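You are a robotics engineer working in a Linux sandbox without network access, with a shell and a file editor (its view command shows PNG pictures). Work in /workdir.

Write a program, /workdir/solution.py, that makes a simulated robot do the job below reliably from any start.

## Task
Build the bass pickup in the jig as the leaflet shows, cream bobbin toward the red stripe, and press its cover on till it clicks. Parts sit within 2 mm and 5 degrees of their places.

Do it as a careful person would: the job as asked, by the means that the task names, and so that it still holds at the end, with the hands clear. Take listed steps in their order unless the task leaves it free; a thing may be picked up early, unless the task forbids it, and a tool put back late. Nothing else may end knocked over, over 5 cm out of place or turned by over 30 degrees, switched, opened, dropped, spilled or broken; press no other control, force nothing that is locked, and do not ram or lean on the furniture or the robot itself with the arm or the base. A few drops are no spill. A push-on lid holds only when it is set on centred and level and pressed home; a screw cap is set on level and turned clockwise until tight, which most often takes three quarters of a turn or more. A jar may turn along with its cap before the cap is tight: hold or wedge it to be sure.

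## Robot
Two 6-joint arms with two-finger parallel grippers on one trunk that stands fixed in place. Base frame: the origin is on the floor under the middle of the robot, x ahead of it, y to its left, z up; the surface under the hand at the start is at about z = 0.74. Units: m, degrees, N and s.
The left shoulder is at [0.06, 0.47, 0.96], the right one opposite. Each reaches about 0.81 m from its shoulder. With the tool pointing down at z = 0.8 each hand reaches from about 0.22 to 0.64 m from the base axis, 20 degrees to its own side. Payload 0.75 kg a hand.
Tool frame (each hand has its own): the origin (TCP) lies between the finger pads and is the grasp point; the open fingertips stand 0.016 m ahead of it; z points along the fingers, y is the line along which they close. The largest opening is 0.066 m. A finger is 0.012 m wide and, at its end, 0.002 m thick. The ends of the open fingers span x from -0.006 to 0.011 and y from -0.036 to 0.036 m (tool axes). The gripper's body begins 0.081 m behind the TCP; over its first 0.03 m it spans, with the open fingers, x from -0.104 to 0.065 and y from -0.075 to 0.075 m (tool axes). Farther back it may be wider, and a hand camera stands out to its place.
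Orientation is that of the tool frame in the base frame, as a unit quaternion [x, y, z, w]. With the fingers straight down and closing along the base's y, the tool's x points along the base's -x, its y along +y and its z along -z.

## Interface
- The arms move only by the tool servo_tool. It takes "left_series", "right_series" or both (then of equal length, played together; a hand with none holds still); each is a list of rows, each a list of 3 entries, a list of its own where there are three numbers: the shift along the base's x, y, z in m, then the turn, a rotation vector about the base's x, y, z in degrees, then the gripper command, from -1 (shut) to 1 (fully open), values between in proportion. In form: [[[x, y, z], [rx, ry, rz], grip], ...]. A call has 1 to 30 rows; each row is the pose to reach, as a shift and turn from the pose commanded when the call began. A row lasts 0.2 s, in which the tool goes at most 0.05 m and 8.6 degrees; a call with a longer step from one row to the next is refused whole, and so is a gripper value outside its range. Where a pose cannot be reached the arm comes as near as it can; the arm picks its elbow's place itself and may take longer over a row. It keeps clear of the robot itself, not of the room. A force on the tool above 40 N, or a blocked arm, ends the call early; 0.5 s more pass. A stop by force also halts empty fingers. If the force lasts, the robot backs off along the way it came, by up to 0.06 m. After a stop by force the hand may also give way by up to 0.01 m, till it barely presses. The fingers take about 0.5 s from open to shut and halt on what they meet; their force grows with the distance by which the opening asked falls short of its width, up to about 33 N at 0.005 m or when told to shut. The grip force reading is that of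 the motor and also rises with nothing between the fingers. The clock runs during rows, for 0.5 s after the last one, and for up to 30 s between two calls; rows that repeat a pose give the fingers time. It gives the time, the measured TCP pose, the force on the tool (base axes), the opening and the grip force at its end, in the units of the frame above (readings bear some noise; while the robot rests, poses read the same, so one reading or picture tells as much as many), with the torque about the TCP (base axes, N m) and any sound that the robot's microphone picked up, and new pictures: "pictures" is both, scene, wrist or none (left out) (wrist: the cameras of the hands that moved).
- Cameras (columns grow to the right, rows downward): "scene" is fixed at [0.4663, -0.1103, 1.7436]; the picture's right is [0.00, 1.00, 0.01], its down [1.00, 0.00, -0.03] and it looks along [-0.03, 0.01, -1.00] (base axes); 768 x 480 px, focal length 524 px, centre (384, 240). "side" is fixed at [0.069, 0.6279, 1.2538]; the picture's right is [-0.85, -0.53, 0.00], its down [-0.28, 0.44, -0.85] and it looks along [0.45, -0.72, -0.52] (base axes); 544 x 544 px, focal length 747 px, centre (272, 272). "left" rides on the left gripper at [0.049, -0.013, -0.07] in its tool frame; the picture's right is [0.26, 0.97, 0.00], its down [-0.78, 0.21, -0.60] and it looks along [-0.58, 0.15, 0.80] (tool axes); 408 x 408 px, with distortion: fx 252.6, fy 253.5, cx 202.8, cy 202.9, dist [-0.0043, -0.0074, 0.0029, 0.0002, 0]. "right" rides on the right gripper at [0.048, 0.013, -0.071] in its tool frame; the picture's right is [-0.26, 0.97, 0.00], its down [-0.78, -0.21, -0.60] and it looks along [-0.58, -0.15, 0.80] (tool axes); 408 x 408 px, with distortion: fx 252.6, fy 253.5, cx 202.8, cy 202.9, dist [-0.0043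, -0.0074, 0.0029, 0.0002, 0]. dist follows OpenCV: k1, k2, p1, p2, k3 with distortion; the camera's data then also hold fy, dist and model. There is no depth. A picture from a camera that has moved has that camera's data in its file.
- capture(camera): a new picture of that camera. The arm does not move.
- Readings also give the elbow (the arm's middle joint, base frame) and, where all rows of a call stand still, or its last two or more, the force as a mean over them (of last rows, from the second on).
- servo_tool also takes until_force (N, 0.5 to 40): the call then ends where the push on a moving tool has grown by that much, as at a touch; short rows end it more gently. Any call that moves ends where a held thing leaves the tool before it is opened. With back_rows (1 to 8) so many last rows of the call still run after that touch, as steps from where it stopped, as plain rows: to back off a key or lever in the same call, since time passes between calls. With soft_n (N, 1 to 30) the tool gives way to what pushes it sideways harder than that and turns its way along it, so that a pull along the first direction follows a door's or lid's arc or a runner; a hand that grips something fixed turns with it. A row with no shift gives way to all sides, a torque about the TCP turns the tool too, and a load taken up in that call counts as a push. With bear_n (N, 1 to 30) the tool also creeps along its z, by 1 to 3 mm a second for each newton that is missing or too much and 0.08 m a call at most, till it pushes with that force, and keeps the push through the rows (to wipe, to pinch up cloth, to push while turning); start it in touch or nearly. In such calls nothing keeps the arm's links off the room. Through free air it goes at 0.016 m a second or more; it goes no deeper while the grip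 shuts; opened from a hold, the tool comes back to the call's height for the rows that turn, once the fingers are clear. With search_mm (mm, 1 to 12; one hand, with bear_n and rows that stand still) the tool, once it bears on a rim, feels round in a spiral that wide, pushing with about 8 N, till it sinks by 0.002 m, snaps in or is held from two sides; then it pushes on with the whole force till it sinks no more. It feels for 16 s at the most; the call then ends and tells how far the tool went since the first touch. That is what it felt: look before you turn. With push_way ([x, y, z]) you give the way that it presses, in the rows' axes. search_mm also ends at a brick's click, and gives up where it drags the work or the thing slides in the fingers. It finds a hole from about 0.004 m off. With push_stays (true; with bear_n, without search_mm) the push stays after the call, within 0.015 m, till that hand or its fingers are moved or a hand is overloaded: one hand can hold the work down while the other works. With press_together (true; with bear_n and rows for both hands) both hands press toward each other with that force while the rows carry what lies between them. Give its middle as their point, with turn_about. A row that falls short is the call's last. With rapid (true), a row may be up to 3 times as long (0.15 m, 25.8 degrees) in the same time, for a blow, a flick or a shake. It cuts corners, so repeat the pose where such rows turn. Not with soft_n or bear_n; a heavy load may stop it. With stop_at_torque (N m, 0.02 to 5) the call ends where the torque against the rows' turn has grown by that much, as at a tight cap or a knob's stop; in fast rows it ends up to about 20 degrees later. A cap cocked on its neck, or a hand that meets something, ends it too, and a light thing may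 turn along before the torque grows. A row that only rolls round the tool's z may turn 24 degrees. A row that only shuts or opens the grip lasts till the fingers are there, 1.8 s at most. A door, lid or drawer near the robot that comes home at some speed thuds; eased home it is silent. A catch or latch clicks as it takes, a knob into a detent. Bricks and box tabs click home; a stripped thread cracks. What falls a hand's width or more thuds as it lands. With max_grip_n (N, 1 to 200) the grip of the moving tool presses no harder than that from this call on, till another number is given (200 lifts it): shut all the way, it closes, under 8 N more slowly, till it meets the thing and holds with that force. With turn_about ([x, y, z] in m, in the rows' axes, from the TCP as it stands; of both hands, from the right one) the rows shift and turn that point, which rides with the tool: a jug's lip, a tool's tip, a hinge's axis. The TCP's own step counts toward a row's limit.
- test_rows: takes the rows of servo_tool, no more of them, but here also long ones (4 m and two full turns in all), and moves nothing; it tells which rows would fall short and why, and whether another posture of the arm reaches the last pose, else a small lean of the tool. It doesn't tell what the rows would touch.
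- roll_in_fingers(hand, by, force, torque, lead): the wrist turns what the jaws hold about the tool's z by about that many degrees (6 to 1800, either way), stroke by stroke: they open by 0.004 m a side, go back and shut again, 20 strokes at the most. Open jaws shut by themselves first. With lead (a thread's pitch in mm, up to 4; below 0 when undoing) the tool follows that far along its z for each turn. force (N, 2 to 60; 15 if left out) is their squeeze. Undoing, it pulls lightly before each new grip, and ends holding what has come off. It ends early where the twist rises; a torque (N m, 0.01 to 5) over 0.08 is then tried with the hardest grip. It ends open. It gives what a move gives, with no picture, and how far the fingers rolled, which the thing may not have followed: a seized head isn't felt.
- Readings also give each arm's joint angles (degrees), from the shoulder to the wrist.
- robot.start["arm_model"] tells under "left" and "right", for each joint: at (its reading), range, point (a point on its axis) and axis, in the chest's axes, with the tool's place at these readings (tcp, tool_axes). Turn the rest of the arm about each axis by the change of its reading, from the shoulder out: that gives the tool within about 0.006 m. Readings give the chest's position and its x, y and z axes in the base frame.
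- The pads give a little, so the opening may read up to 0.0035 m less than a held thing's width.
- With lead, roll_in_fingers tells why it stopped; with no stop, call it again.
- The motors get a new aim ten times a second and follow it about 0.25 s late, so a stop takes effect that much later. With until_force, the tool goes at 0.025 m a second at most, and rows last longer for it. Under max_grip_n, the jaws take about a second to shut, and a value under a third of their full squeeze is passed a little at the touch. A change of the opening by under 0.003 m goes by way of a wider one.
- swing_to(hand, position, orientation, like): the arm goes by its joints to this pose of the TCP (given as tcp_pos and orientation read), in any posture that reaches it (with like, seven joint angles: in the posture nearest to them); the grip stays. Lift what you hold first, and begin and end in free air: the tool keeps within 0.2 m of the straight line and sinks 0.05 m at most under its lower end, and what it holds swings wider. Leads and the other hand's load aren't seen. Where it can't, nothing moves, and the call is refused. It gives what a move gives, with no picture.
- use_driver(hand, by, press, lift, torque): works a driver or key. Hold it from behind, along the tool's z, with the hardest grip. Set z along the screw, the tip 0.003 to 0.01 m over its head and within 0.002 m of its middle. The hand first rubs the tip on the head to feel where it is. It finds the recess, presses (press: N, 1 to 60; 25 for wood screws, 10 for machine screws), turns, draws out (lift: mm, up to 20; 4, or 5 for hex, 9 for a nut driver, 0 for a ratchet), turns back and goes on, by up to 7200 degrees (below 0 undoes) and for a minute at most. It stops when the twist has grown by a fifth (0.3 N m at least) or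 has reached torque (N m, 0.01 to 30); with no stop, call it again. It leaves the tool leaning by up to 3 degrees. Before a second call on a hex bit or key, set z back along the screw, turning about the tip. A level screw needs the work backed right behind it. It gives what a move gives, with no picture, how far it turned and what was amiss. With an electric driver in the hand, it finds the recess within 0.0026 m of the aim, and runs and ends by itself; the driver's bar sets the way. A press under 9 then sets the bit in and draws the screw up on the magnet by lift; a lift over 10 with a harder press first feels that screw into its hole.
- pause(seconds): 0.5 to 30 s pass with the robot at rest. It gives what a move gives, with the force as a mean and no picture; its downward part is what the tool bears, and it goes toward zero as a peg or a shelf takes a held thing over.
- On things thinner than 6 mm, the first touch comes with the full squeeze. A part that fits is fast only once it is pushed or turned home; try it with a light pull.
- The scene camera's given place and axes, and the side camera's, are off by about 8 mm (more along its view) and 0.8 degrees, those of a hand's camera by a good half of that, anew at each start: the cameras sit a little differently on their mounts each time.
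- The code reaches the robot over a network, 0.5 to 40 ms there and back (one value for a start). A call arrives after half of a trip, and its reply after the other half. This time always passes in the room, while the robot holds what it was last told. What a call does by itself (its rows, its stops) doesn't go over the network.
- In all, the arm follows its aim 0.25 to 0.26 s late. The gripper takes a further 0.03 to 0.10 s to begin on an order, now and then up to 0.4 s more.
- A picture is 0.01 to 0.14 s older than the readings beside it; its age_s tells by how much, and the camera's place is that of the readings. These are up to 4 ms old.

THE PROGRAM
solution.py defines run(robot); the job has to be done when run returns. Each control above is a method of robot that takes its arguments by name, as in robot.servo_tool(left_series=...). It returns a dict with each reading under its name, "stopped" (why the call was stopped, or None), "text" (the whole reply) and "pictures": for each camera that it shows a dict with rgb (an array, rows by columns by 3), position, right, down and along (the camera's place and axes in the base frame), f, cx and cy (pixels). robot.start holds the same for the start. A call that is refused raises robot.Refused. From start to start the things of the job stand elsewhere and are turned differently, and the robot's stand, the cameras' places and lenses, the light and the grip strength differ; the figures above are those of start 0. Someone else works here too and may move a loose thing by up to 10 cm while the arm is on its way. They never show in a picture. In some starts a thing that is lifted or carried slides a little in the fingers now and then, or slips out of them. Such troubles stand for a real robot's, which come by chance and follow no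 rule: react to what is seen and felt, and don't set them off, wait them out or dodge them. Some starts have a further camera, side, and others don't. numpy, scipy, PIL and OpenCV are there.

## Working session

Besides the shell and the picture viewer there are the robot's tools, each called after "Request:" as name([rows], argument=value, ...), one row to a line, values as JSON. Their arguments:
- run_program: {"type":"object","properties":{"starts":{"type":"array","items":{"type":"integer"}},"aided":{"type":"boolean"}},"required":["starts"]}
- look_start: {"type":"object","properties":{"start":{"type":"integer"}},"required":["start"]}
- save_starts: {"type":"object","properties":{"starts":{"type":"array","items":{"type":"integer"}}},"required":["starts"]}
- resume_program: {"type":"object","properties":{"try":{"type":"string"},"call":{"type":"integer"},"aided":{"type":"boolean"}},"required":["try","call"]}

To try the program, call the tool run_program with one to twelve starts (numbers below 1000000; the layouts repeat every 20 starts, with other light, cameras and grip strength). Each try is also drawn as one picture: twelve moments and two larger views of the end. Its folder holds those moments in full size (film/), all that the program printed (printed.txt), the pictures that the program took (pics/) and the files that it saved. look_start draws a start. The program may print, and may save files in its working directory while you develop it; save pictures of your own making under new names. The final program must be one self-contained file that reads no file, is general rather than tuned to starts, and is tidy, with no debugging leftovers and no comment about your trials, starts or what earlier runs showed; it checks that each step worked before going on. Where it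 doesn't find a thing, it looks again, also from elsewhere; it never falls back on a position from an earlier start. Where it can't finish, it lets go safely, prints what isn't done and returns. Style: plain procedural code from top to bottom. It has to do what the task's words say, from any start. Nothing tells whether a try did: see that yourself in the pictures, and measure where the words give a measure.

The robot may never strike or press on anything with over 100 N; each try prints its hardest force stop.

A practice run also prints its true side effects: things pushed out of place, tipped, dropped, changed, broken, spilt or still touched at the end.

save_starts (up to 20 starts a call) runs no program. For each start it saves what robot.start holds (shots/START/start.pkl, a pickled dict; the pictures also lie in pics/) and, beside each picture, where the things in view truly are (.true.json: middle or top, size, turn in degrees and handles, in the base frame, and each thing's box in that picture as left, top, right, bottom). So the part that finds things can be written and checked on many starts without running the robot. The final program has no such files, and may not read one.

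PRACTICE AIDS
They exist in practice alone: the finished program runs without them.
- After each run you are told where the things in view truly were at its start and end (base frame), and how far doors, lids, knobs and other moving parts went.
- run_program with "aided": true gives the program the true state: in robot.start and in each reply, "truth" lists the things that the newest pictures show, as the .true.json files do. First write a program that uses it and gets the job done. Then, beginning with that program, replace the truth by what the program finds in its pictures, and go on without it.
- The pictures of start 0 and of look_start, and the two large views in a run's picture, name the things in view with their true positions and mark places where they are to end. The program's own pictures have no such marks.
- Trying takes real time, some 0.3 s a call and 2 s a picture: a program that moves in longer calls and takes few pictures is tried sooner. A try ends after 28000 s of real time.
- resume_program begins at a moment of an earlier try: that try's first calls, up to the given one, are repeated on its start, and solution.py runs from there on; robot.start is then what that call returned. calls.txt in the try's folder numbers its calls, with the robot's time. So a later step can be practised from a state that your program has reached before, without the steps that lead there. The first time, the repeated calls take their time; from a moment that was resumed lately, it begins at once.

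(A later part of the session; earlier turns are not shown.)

View /workdir/v/a.png

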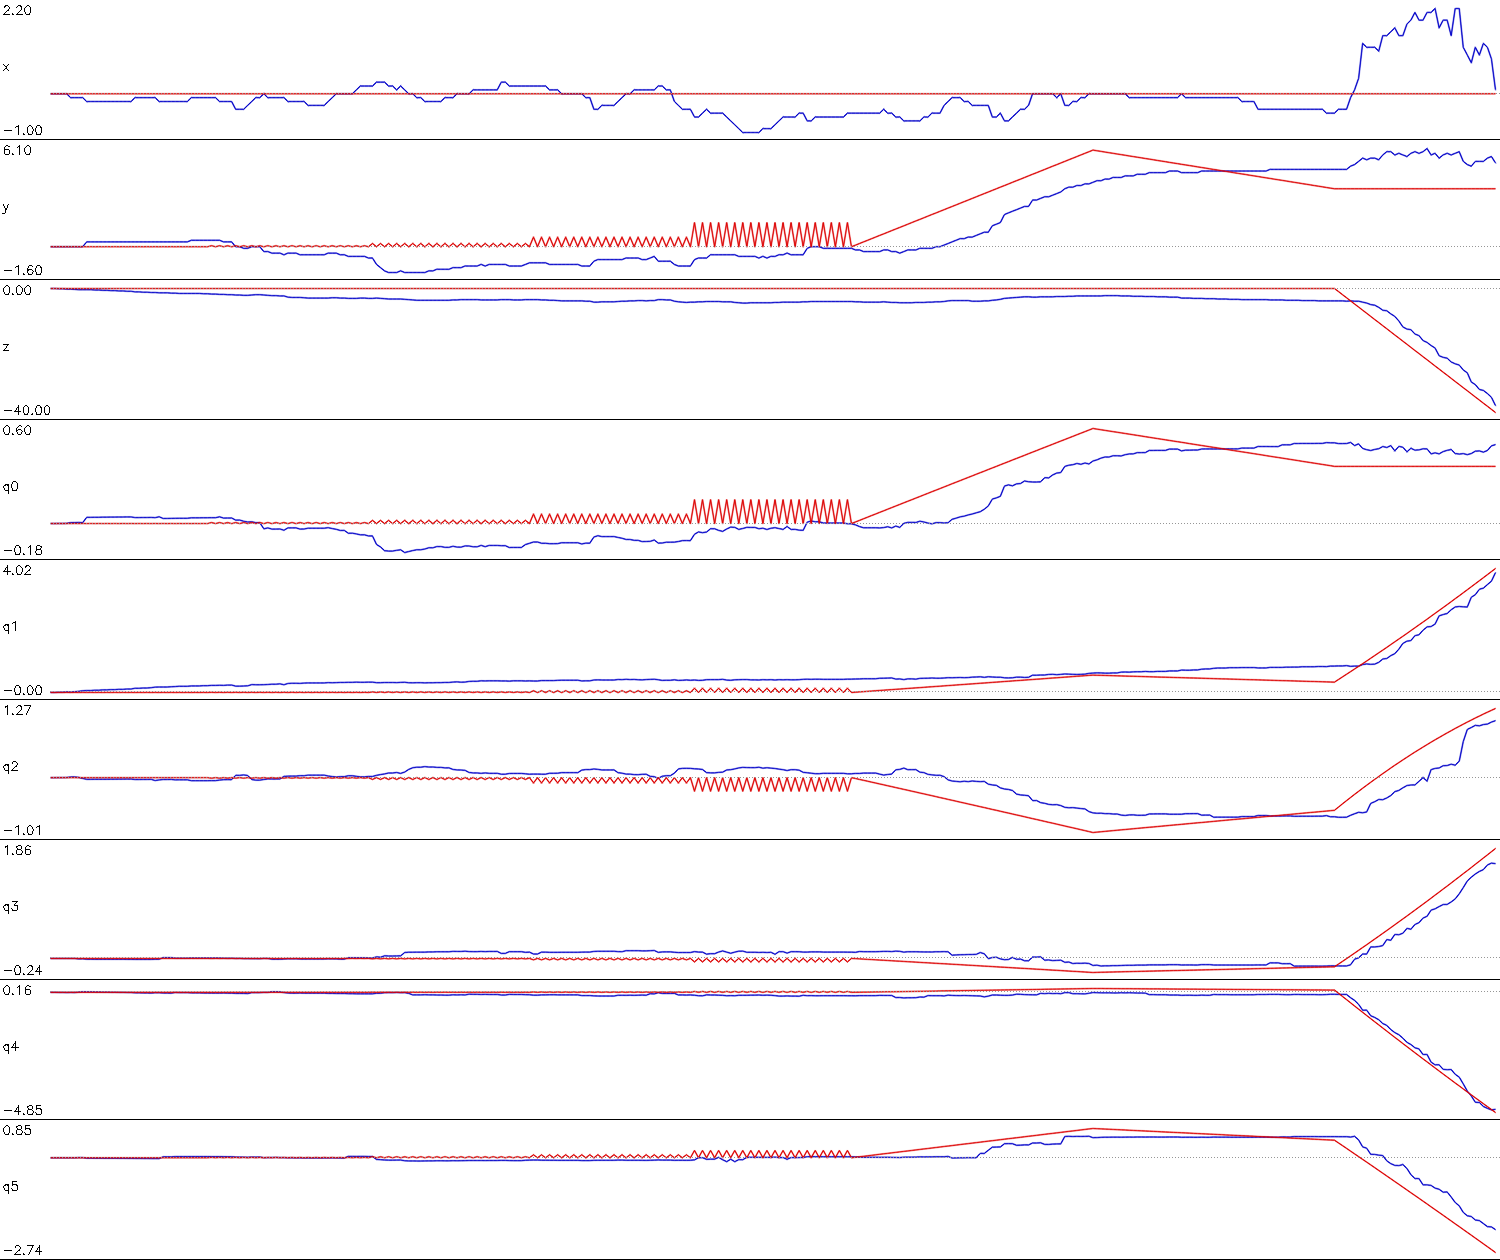

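```bash
cd /workdir && ls && cat common.py && cat probe_lib.py
```

```text
common.py
jig4.pkl
jig4b.pkl
pics
probe_lib.py
r5.pkl
runs
sh.py
shots
solution.py
start0
t1.py
t2.py
t3.py
t4.py
t5.py
v
vis0.py
import pickle, json, numpy as np, cv2
from PIL import Image
def load(s): return pickle.load(open(f'/workdir/shots/{s}/start.pkl','rb'))
def truth(s): return json.load(open(f'/workdir/shots/{s}/pics/000_scene.true.json'))['things']
def save(n,a): Image.fromarray(np.clip(a,0,255).astype(np.uint8)).save(f'/workdir/v/{n}.png')
def up(a,k,m=cv2.INTER_CUBIC): return cv2.resize(a,None,fx=k,fy=k,interpolation=m)
def proj(c,P):
    d=np.asarray(P,float)-c['position']
    z=d@c['along']; x=d@c['right']/z; y=d@c['down']/z
    if 'dist' in c:
        k1,k2,p1,p2,k3=c['dist']; r=x*x+y*y; s=1+k1*r+k2*r*r+k3*r**3
        x,y=x*s+2*p1*x*y+p2*(r+2*x*x), y*s+p1*(r+2*y*y)+2*p2*x*y
    return np.stack([c['f']*x+c['cx'],c.get('fy',c['f'])*y+c['cy']],-1)
def rect(c,z,x0=0.25,x1=0.72,y0=-0.52,y1=0.42,res=0.0018):
    xs=np.arange(x1,x0,-res); ys=np.arange(y1,y0,-res)
    X,Y=np.meshgrid(xs,ys,indexing='ij')
    uv=proj(c,np.stack([X,Y,X*0+z],-1)).astype(np.float32)
    return cv2.remap(c['rgb'],uv[...,0]-.5,uv[...,1]-.5,cv2.INTER_CUBIC)
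def sheet(name,ims,cols=3,k=1.0,labels=None):
    ims=[up(a,k) if k!=1 else a.copy() for a in ims]
    if labels:
        for a,l in zip(ims,labels): cv2.putText(a,str(l),(4,16),0,.5,(255,255,0),1)
    while len(ims)%cols: ims.append(ims[0]*0)
    save(name,np.vstack([np.hstack(ims[i:i+cols]) for i in range(0,len(ims),cols)]))
def rlog(run,n='log.pkl'):
    import glob
    return pickle.load(open(glob.glob(f'/workdir/runs/{run:03d}_*')[0]+'/'+n,'rb'))
def bytag(run): return {l['tag']:l for l in rlog(run)}
def pic(l): return l['r']['pictures'][l['h']]
def gam(a,g=0.6): return (255*(a/255.)**g).astype(np.uint8)
def plot(name,series,w=1500,h=170):
    out=[]
    for lab,ys in series:
        a=np.full((h,w,3),255,np.uint8);ys=[np.asarray(y,float) for y in ys];lo=min(np.nanmin(y) for y in ys);hi=max(np.nanmax(y) for y in ys)+1e-9
        for y,col in zip(ys,[(0,0,200),(220,0,0),(0,150,0),(200,140,0),(150,0,150),(0,150,150)]):
            P=np.c_[np.linspace(50,w-5,len(y)),h-8-(y-lo)/(hi-lo)*(h-16)];P=P[np.isfinite(P[:,1])]
            cv2.polylines(a,[(P*16).astype(np.int32)],False,col,1,cv2.LINE_AA,4)
        if lo<0<hi: z=int(h-8+lo/(hi-lo)*(h-16)); a[z,50::3]=150
        for t,y in((f'{hi:.2f}',14),(f'{lo:.2f}',h-6),(lab,h//2)): cv2.putText(a,t,(2,y),0,.42,(0,0,0),1)
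        a[-1]=0;out.append(a)
    save(name,np.vstack(out))
import numpy as np, pickle, time
from scipy.spatial.transform import Rotation as Rot
DOWN=np.array([[-1.,0,0],[0,1,0],[0,0,-1]])
def rv(v): return Rot.from_rotvec(np.asarray(v,float),degrees=True).as_matrix()
def down(yaw=0,pitch=0): return rv([0,0,yaw])@rv([0,-pitch,0])@DOWN
S={}
LOG=[];VERB=False
def init(robot):
    S['r']=robot; S['last']=robot.start
    for h in ('left','right'):
        S[h]=dict(p=np.array(robot.start[h+'_tcp_pos']),R=Rot.from_quat(robot.start[h+'_orientation']).as_matrix(),g=1.0)
def meas(h,r=None):
    r=r or S['last']
    return np.array(r[h+'_tcp_pos']),Rot.from_quat(r[h+'_orientation']).as_matrix()
def move(h,p=None,R=None,g=None,step=0.04,hold=0,pic=None,tag='',**kw):
    s=S[h]
    p=s['p'] if p is None else np.array(p,float); R=s['R'] if R is None else R; g=s['g'] if g is None else g
    d=p-s['p']; w=Rot.from_matrix(R@s['R'].T).as_rotvec(degrees=True)
    n=int(max(1,np.ceil(np.linalg.norm(d)/step),np.ceil(np.linalg.norm(w)/8)))
    rows=[[(d*(i+1)/n).tolist(),(w*(i+1)/n).tolist(),g] for i in range(n)]
    rows+=[rows[-1]]*hold
    if pic: kw['pictures']=pic
    r=S['r'].servo_tool(**{h+'_series':rows},**kw)
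    s.update(p=p,R=R,g=g); S['last']=r
    mp,mR=meas(h)
    if VERB: print(tag,h,'t',r['time'],'cmd',p.round(4),'err mm',((mp-p)*1000).round(1),'rot',Rot.from_matrix(mR@R.T).as_rotvec(degrees=True).round(2),'F',r[h+'_wrist_force'],'w',r[h+'_width'],r[h+'_grasp_force'],'q',r[h+'_joint angles'],r['stopped'])
    LOG.append(dict(tag=tag,h=h,p=p,R=R,g=g,r=r))
    return r
def dump(n='log.pkl'): pickle.dump(LOG,open(n,'wb'))
UP=np.hypot(0.3,0.05955); UPA=np.degrees(np.arctan2(0.05955,0.3)); FORE=0.3; HAND=0.1997
SH={'left':np.array([0.06,0.47,0.96]),'right':np.array([0.06,-0.47,0.96])}
def Rz(a): return rv([0,0,a])
def Ry(a): return rv([0,a,0])
def Rx(a): return rv([a,0,0])
def fk(h,q):
    s=1 if h=='right' else -1
    A=Rz(s*q[0]); p=SH[h]+A@Ry(q[1]+UPA)@[0,0,UP]
    B=A@Ry(q[1]+q[2]); p=p+B@[0,0,FORE]
    R=B@Rz(s*q[3])@Ry(q[4])@Rz(s*q[5])
    return p+R@[0,0,HAND],R
def ik(h,p,R):
    s=1 if h=='right' else -1
    w=np.asarray(p)-R[:,2]*HAND-SH[h]; d=np.linalg.norm(w)
    if d>0.600: return None
    q1=np.degrees(np.arctan2(w[1],w[0]))
    bend=np.degrees(np.arccos((d*d-UP**2-FORE**2)/(2*UP*FORE)))
    a=np.degrees(np.arccos(w[2]/d))-np.degrees(np.arccos((d*d+UP**2-FORE**2)/(2*UP*d)))
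    M=(Rz(q1)@Ry(a+bend)).T@R
    e=Rot.from_matrix(M).as_euler('ZYZ',degrees=True)
    return np.array([s*q1,a-UPA,bend+UPA,s*e[0],e[1],s*e[2]])
def look(h,target,R,dist,**kw):
    s=1 if h=='right' else -1
    cam=np.array([.048,.013*s,-.071]); al=np.array([-.58,-.15*s,.80])
    p=np.array(target)-R@(cam+al*dist)
    q=ik(h,p,R)
    if q is None or abs(q[5])>173 or q[1]>69 or q[4]>124 or p[2]<0.79: print('SKIP',kw.get('tag'),p,q); return
    return move(h,p,R,pic='wrist',hold=2,**kw)
```

```bash
cd /workdir && cat vis0.py && cat sh.py && cat t4.py
```

```text
from common import *
from probe_lib import *
from scipy.optimize import least_squares
def T(p=(0,0,0),R=np.eye(3)):
    M=np.eye(4);M[:3,:3]=R;M[:3,3]=p;return M
def ap(M,P): return P@M[:3,:3].T+M[:3,3]
inv=np.linalg.inv
def campose(c):
    U,_,V=np.linalg.svd(np.stack([c['right'],c['down'],c['along']],1)); return T(c['position'],U@V)
def pix(c,P):
    z=np.maximum(P[...,2],1e-3);x=P[...,0]/z;y=P[...,1]/z
    if 'dist' in c:
        k1,k2,p1,p2,k3=c['dist']; r=np.minimum(x*x+y*y,3); s=1+k1*r+k2*r*r+k3*r**3
        x,y=x*s+2*p1*x*y+p2*(r+2*x*x), y*s+p1*(r+2*y*y)+2*p2*x*y
    return np.stack([c['f']*x+c['cx'],c.get('fy',c['f'])*y+c['cy']],-1)-0.5
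def samp(img,uv):
    sh=uv.shape[:-1]; u=uv.reshape(-1,sh[-1],2).astype(np.float32)
    return cv2.remap(img,u[...,0],u[...,1],cv2.INTER_LINEAR,borderMode=cv2.BORDER_REPLICATE).reshape(*sh,*img.shape[2:])
def line(a,b,z,tone,drop=0,n=6,trim=1.2):
    a=np.array(a,float);b=np.array(b,float);L=np.linalg.norm(b-a);t=(b-a)/L
    s=np.linspace(trim,L-trim,n)
    return np.c_[(a+s[:,None]*t)/1000,np.full(n,z/1000),np.tile([t[1],-t[0],0,drop/1000,*tone],(n,1))]
def box(cx,cy,lx,ly,z,tone,drop=0,nx=6,ny=2,trim=1.2):
    c=[(cx-lx/2,cy-ly/2),(cx+lx/2,cy-ly/2),(cx+lx/2,cy+ly/2),(cx-lx/2,cy+ly/2)]
    return np.vstack([line(c[i],c[(i+1)%4],z,tone,drop,(nx,ny)[i%2],trim) for i in range(4)])
def ring(cx,cy,d,z,tone,n=16):
    a=np.arange(n)*2*np.pi/n;c,s=np.cos(a),np.sin(a)
    return np.c_[(cx+c*d/2)/1000,(cy+s*d/2)/1000,np.full(n,z/1000),c,s,0*c,0*c,np.tile(tone,(n,1))]
def pts(E,M):
    eye=inv(M)[:3,3];P=E[:,:3].copy()
    P[:,2]-=E[:,6]*(((eye-P)*E[:,3:6]).sum(1)>0)
    return P
def uvn(c,E,M):
    P=pts(E,M);t=np.cross([0,0,1],E[:,3:6])
    uv=pix(c,ap(M,P));d=pix(c,ap(M,P+t*1e-4))-uv;n=np.c_[d[:,1],-d[:,0]];n/=np.linalg.norm(n,axis=1)[:,None]+1e-12
    n*=np.sign(((pix(c,ap(M,P+E[:,3:6]*1e-4))-uv)*n).sum(1))[:,None]
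    return uv,n
def prep(c,dark=45):
    if 'lin' not in c:
        c['lin']=cv2.GaussianBlur(c['rgb'].astype(np.float32),(0,0),0.7); c['log']=np.log(c['lin']+25)
        d=(cv2.GaussianBlur(c['lin'],(0,0),1.5).max(2)<dark).astype(np.uint8)
        d=cv2.morphologyEx(d,cv2.MORPH_OPEN,np.ones((7,7)))
        n,lab,st,_=cv2.connectedComponentsWithStats(d)
        c['mask']=cv2.dilate(np.isin(lab,[i for i in range(1,n) if st[i,4]>5000]).astype(np.uint8),np.ones((11,11))).astype(np.float32)
    return c
def search(c,E,M,L,thr=0.025):
    uv,n=uvn(c,E,M);s=np.arange(-L-1,L+1.01,0.5);t=np.c_[-n[:,1],n[:,0]]
    G=uv[:,None]+s[None,:,None]*n[:,None]
    pr=sum(samp(c['lin'],G+k*t[:,None]) for k in(-1,0,1))/3
    d=pr[:,:-2]-pr[:,2:]
    base=cv2.blur(pr,(13,1),borderType=cv2.BORDER_REPLICATE)[:,1:-1] if L>3 else pr.mean(1,keepdims=True)
    g=((d/(base+25))*E[:,None,7:10]).sum(2);s=s[1:-1]
    pk=(g[:,1:-1]>=g[:,:-2])&(g[:,1:-1]>g[:,2:])
    k=np.argmax(pk*g[:,1:-1]*np.exp(-.5*(s[1:-1]/L)**2),1)+1;i=np.arange(len(k))
    a,b,e=g[i,k-1],g[i,k],g[i,k+1];o=s[k]+0.25*(a-e)/np.minimum(a-2*b+e,-1e-9)
    vis=(uv>3).all(1)&(uv<np.array(c['rgb'].shape[1::-1])-4).all(1)&(samp(c['mask'],uv[None])[0]<.1)&(ap(M,E[:,:3])[:,2]>0.02)
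    ok=vis&pk[i,k-1]&(b>thr)
    return uv+np.where(ok,o,0)[:,None]*n,n,ok,vis
def dT(x): return T(x[:3]/1000,rv(x[3:]))
def fit(c,E,M,Ls=(10,6,4,2.5,2.5),prior=np.array([30,30,30,10,10,10.])):
    M0=M;x=np.zeros(6)
    for L in Ls:
        q,n,ok,vis=search(c,E,M,L);P=pts(E,M)[ok]
        f=lambda x:np.r_[((pix(c,ap(M0@dT(x),P))-q[ok])*n[ok]).sum(1),x/prior*.5]
        r=least_squares(f,x,loss='cauchy',f_scale=L/5);x=r.x;M=M0@dT(x)
    e=r.fun[:-6]
    return M,(abs(e)<1).sum(),vis.sum(),np.median(abs(e)) if len(e) else 9
def coarse(c,E,M,R=40):
    best=(-1e9,)
    img=cv2.GaussianBlur(c['log'],(0,0),1.5);gx=cv2.Sobel(img,-1,1,0)/8;gy=cv2.Sobel(img,-1,0,1)/8
    gx*=1-c['mask'][...,None];gy*=1-c['mask'][...,None]
    for g in(gx,gy): g[0]=g[-1]=0;g[:,0]=g[:,-1]=0
    o=np.stack(np.meshgrid(*[np.arange(-R,R+1,2.)]*2),-1).reshape(-1,2)
    for sc in(.92,.96,1,1.04,1.08):
      for a in(-4,-2,0,2,4):
        M1=M@T(R=Rz(a));M1[:3,3]*=sc
        uv,n=uvn(c,E,M1);G=uv[None]+o[:,None]
        g=-((samp(gx,G)*E[:,7:10]).sum(2)*n[:,0]+(samp(gy,G)*E[:,7:10]).sum(2)*n[:,1])
        s=np.clip(g,-.02,.05).sum(1);k=s.argmax()
        if s[k]>best[0]: best=(s[k],M1,uv+o[k])
    _,M1,q=best;P=pts(E,M1);w=((q>0)&(q<408)).all(1)
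    r=least_squares(lambda x:np.r_[(pix(c,ap(M1@dT(x),P[w]))-q[w]).ravel(),x*.3],np.zeros(6))
    return M1@dT(r.x)
def draw(c,items,k=2):
    a=up(c['rgb'],k)
    for E,M in items:
        uv,n=uvn(c,E,M);q,_,ok,vis=search(c,E,M,2.5)
        for p,pq,o,v in zip(uv,q,ok,vis):
            if v: cv2.circle(a,tuple(int(round(16*((t+.5)*k-.5))) for t in p),16,(0,255,0) if o and np.linalg.norm(p-pq)<1 else (0,80,255),-1,cv2.LINE_AA,4)
    return a
WOOD=(0,1,0);WHITE=(-1,0,1);RED=(.7,-1,0)
JP=dict(L=167,W=89,ex=55,el=40,ew=6,sx=39,sy=28.5,sl=20,sw=6,h=4,rl=100,rw=10)
def jig(L,W,ex,el,ew,sx,sy,sl,sw,h,rl,rw):
    E=[line((-L/2,-W/2),(L/2,-W/2),0,WOOD,n=30,trim=4),line((L/2,-W/2),(L/2,W/2),0,WOOD,n=16,trim=4),line((-L/2,W/2),(-L/2,-W/2),0,WOOD,n=16,trim=4),
       line((L/2,W/2),(rl/2,W/2),0,WOOD,n=6,trim=4),line((-rl/2,W/2),(-L/2,W/2),0,WOOD,n=6,trim=4),
       line((-rl/2,W/2-rw),(rl/2,W/2-rw),0,RED,n=25),line((rl/2,W/2-rw),(rl/2,W/2),0,RED,n=4,trim=2),line((-rl/2,W/2),(-rl/2,W/2-rw),0,RED,n=4,trim=2)]
    for s in(-1,1):
        E.append(box(s*ex,0,ew,el,h,WHITE,h,2,12,1.8))
        for t in(-1,1): E.append(box(s*sx,t*sy,sl,sw,h,WHITE,h,6,2,1.8))
    return np.vstack(E)
def bundle(fn,par,views,free,its=3,L=3):
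    par=dict(par)
    for it in range(its):
        E=fn(**par);obs=[search(c,E,M,L) for c,M in views]
        def f(x):
            E=fn(**{**par,**dict(zip(free,x))});o=[]
            for i,((c,M),(q,n,ok,vis)) in enumerate(zip(views,obs)):
                y=x[len(free)+6*i:][:6];M1=M@dT(y)
                o+=[((pix(c,ap(M1,pts(E,M)[ok]))-q[ok])*n[ok]).sum(1),y*.01]
            return np.concatenate(o)
        r=least_squares(f,np.r_[[par[k] for k in free],np.zeros(6*len(views))],loss='cauchy',f_scale=.5 if it else 1,max_nfev=12)
        par.update(zip(free,r.x));views=[(c,M@dT(r.x[len(free)+6*i:][:6])) for i,(c,M) in enumerate(views)]
        print({k:round(float(v),2) for k,v in par.items()},np.median(abs(r.fun)).round(3),(abs(r.fun)<1).mean().round(3))
    return par,views
LUM=(.2,.4,.4)
JP=dict(L=168.5,W=89,eo=58,ei=52.2,el=40,sx=40.1,so=31.6,si=26,sl=20,h=4.2,rl=100,rw=8.5,eb=52,sb=25.5)
def jig(L,W,eo,ei,el,sx,so,si,sl,h,rl,rw,eb,sb):
    E=[line((-L/2,-W/2),(L/2,-W/2),0,WOOD,n=30,trim=4),line((L/2,-W/2),(L/2,W/2),0,WOOD,n=16,trim=4),line((-L/2,W/2),(-L/2,-W/2),0,WOOD,n=16,trim=4),
       line((L/2,W/2),(rl/2,W/2),0,WOOD,n=6,trim=4),line((-rl/2,W/2),(-L/2,W/2),0,WOOD,n=6,trim=4),
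       line((-rl/2,W/2-rw),(rl/2,W/2-rw),0,RED,n=25),line((rl/2,W/2-rw),(rl/2,W/2),0,RED,n=4,trim=2),line((-rl/2,W/2),(-rl/2,W/2-rw),0,RED,n=4,trim=2)]
    for s in(-1,1):
        E.append(box(s*(eo+ei)/2,0,eo-ei,el,h,(-.3,0,1),0,2,12,1.8))
        for t in(-1,1): E.append(box(s*sx,t*(so+si)/2,sl,so-si,h,(-.3,0,1),0,6,2,1.8))
    return np.vstack(E)
_search=search
def search(c,E,M,L,thr=0.025):
    q,n,ok,vis=_search(c,E,M,L,thr)
    eye=inv(M)[:3,3];bad=(E[:,7]==-.3)&(((eye-E[:,:3])*E[:,3:6]).sum(1)>0.002)
    return q,n,ok&~bad,vis&~bad
import sys,re
from common import *
L=[l for l in rlog(int(sys.argv[1])) if l['r'].get('pictures') and re.fullmatch(sys.argv[2],l['tag']) and l['h'] in l['r']['pictures']]
sheet(sys.argv[5] if len(sys.argv)>5 else 'a',[l['r']['pictures'][l['h']]['rgb'] for l in L],int(sys.argv[3]),float(sys.argv[4]),[l['tag'] for l in L])
from vis0 import *
import sys
np.set_printoptions(suppress=True,linewidth=200,precision=3)
def jac(h,q):
    p,R=fk(h,q);J=[]
    for i in range(6):
        d=np.zeros(6);d[i]=1e-3;p1,R1=fk(h,q+d);J.append(np.r_[p1-p,Rot.from_matrix(R1@R.T).as_rotvec()]/np.radians(1e-3))
    return np.array(J).T
def qest(h,r):
    q0=np.delete(r[h+'_joint angles'],2);mp,mR=meas(h,r);s=1 if h=='right' else -1
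    def f(q):
        p,R=fk(h,q);el=SH[h]+Rz(s*q[0])@Ry(q[1]+UPA)@[0,0,UP]
        return np.r_[(p-mp)/1e-4,Rot.from_matrix(R@mR.T).as_rotvec(degrees=True)/.05,(q-q0)/.04]
    o=least_squares(f,q0);return o.x,o.fun
if __name__=='__main__':
    L=rlog(int(sys.argv[1]))[2:];h='right'
    o=[qest(h,l['r']) for l in L];Q=np.array([a for a,b in o]);F=np.array([b for a,b in o]);print(F.mean(0),F.std(0))
    C=np.array([ik(h,l['p'],l['R']) for l in L])
    tau=np.array([jac(h,q).T@np.r_[l['r'][h+'_wrist_force'],l['r'][h+'_moment']] for q,l in zip(Q,L)])
    plot('a',[(f'q{j}',[Q[:,j]-Q[:,j].mean(),C[:,j]-C[:,j].mean()]) for j in range(6)],h=200)
    S_=[]
    for j in range(6):
        e=(Q-C)[:,j];k,b=np.polyfit(e,tau[:,j],1);print(j,'K Nm/deg',k,'bias',-b/k,'res',np.std(tau[:,j]-k*e-b));S_.append((f'e{j}',[e,(tau[:,j]-b)/k][:2 if j<3 else 1]))
    plot('b',S_,h=200)
```

View /workdir/start0/pics/000_scene.png

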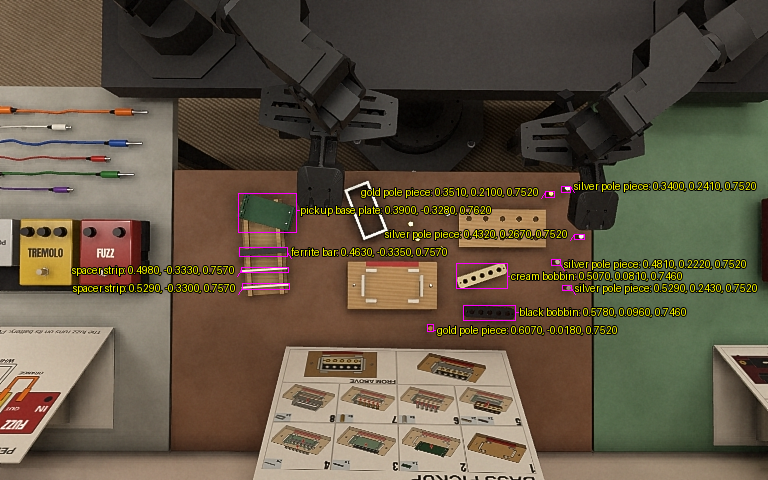

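```bash
cd /workdir && python sh.py 4 'plate.*' 4 1.0 a && python sh.py 4 '(cover|rack).*' 4 1.0 b && python sh.py 4 '(bob|pole|hold).*' 4 1.0 c
```

```text
(no output)
```

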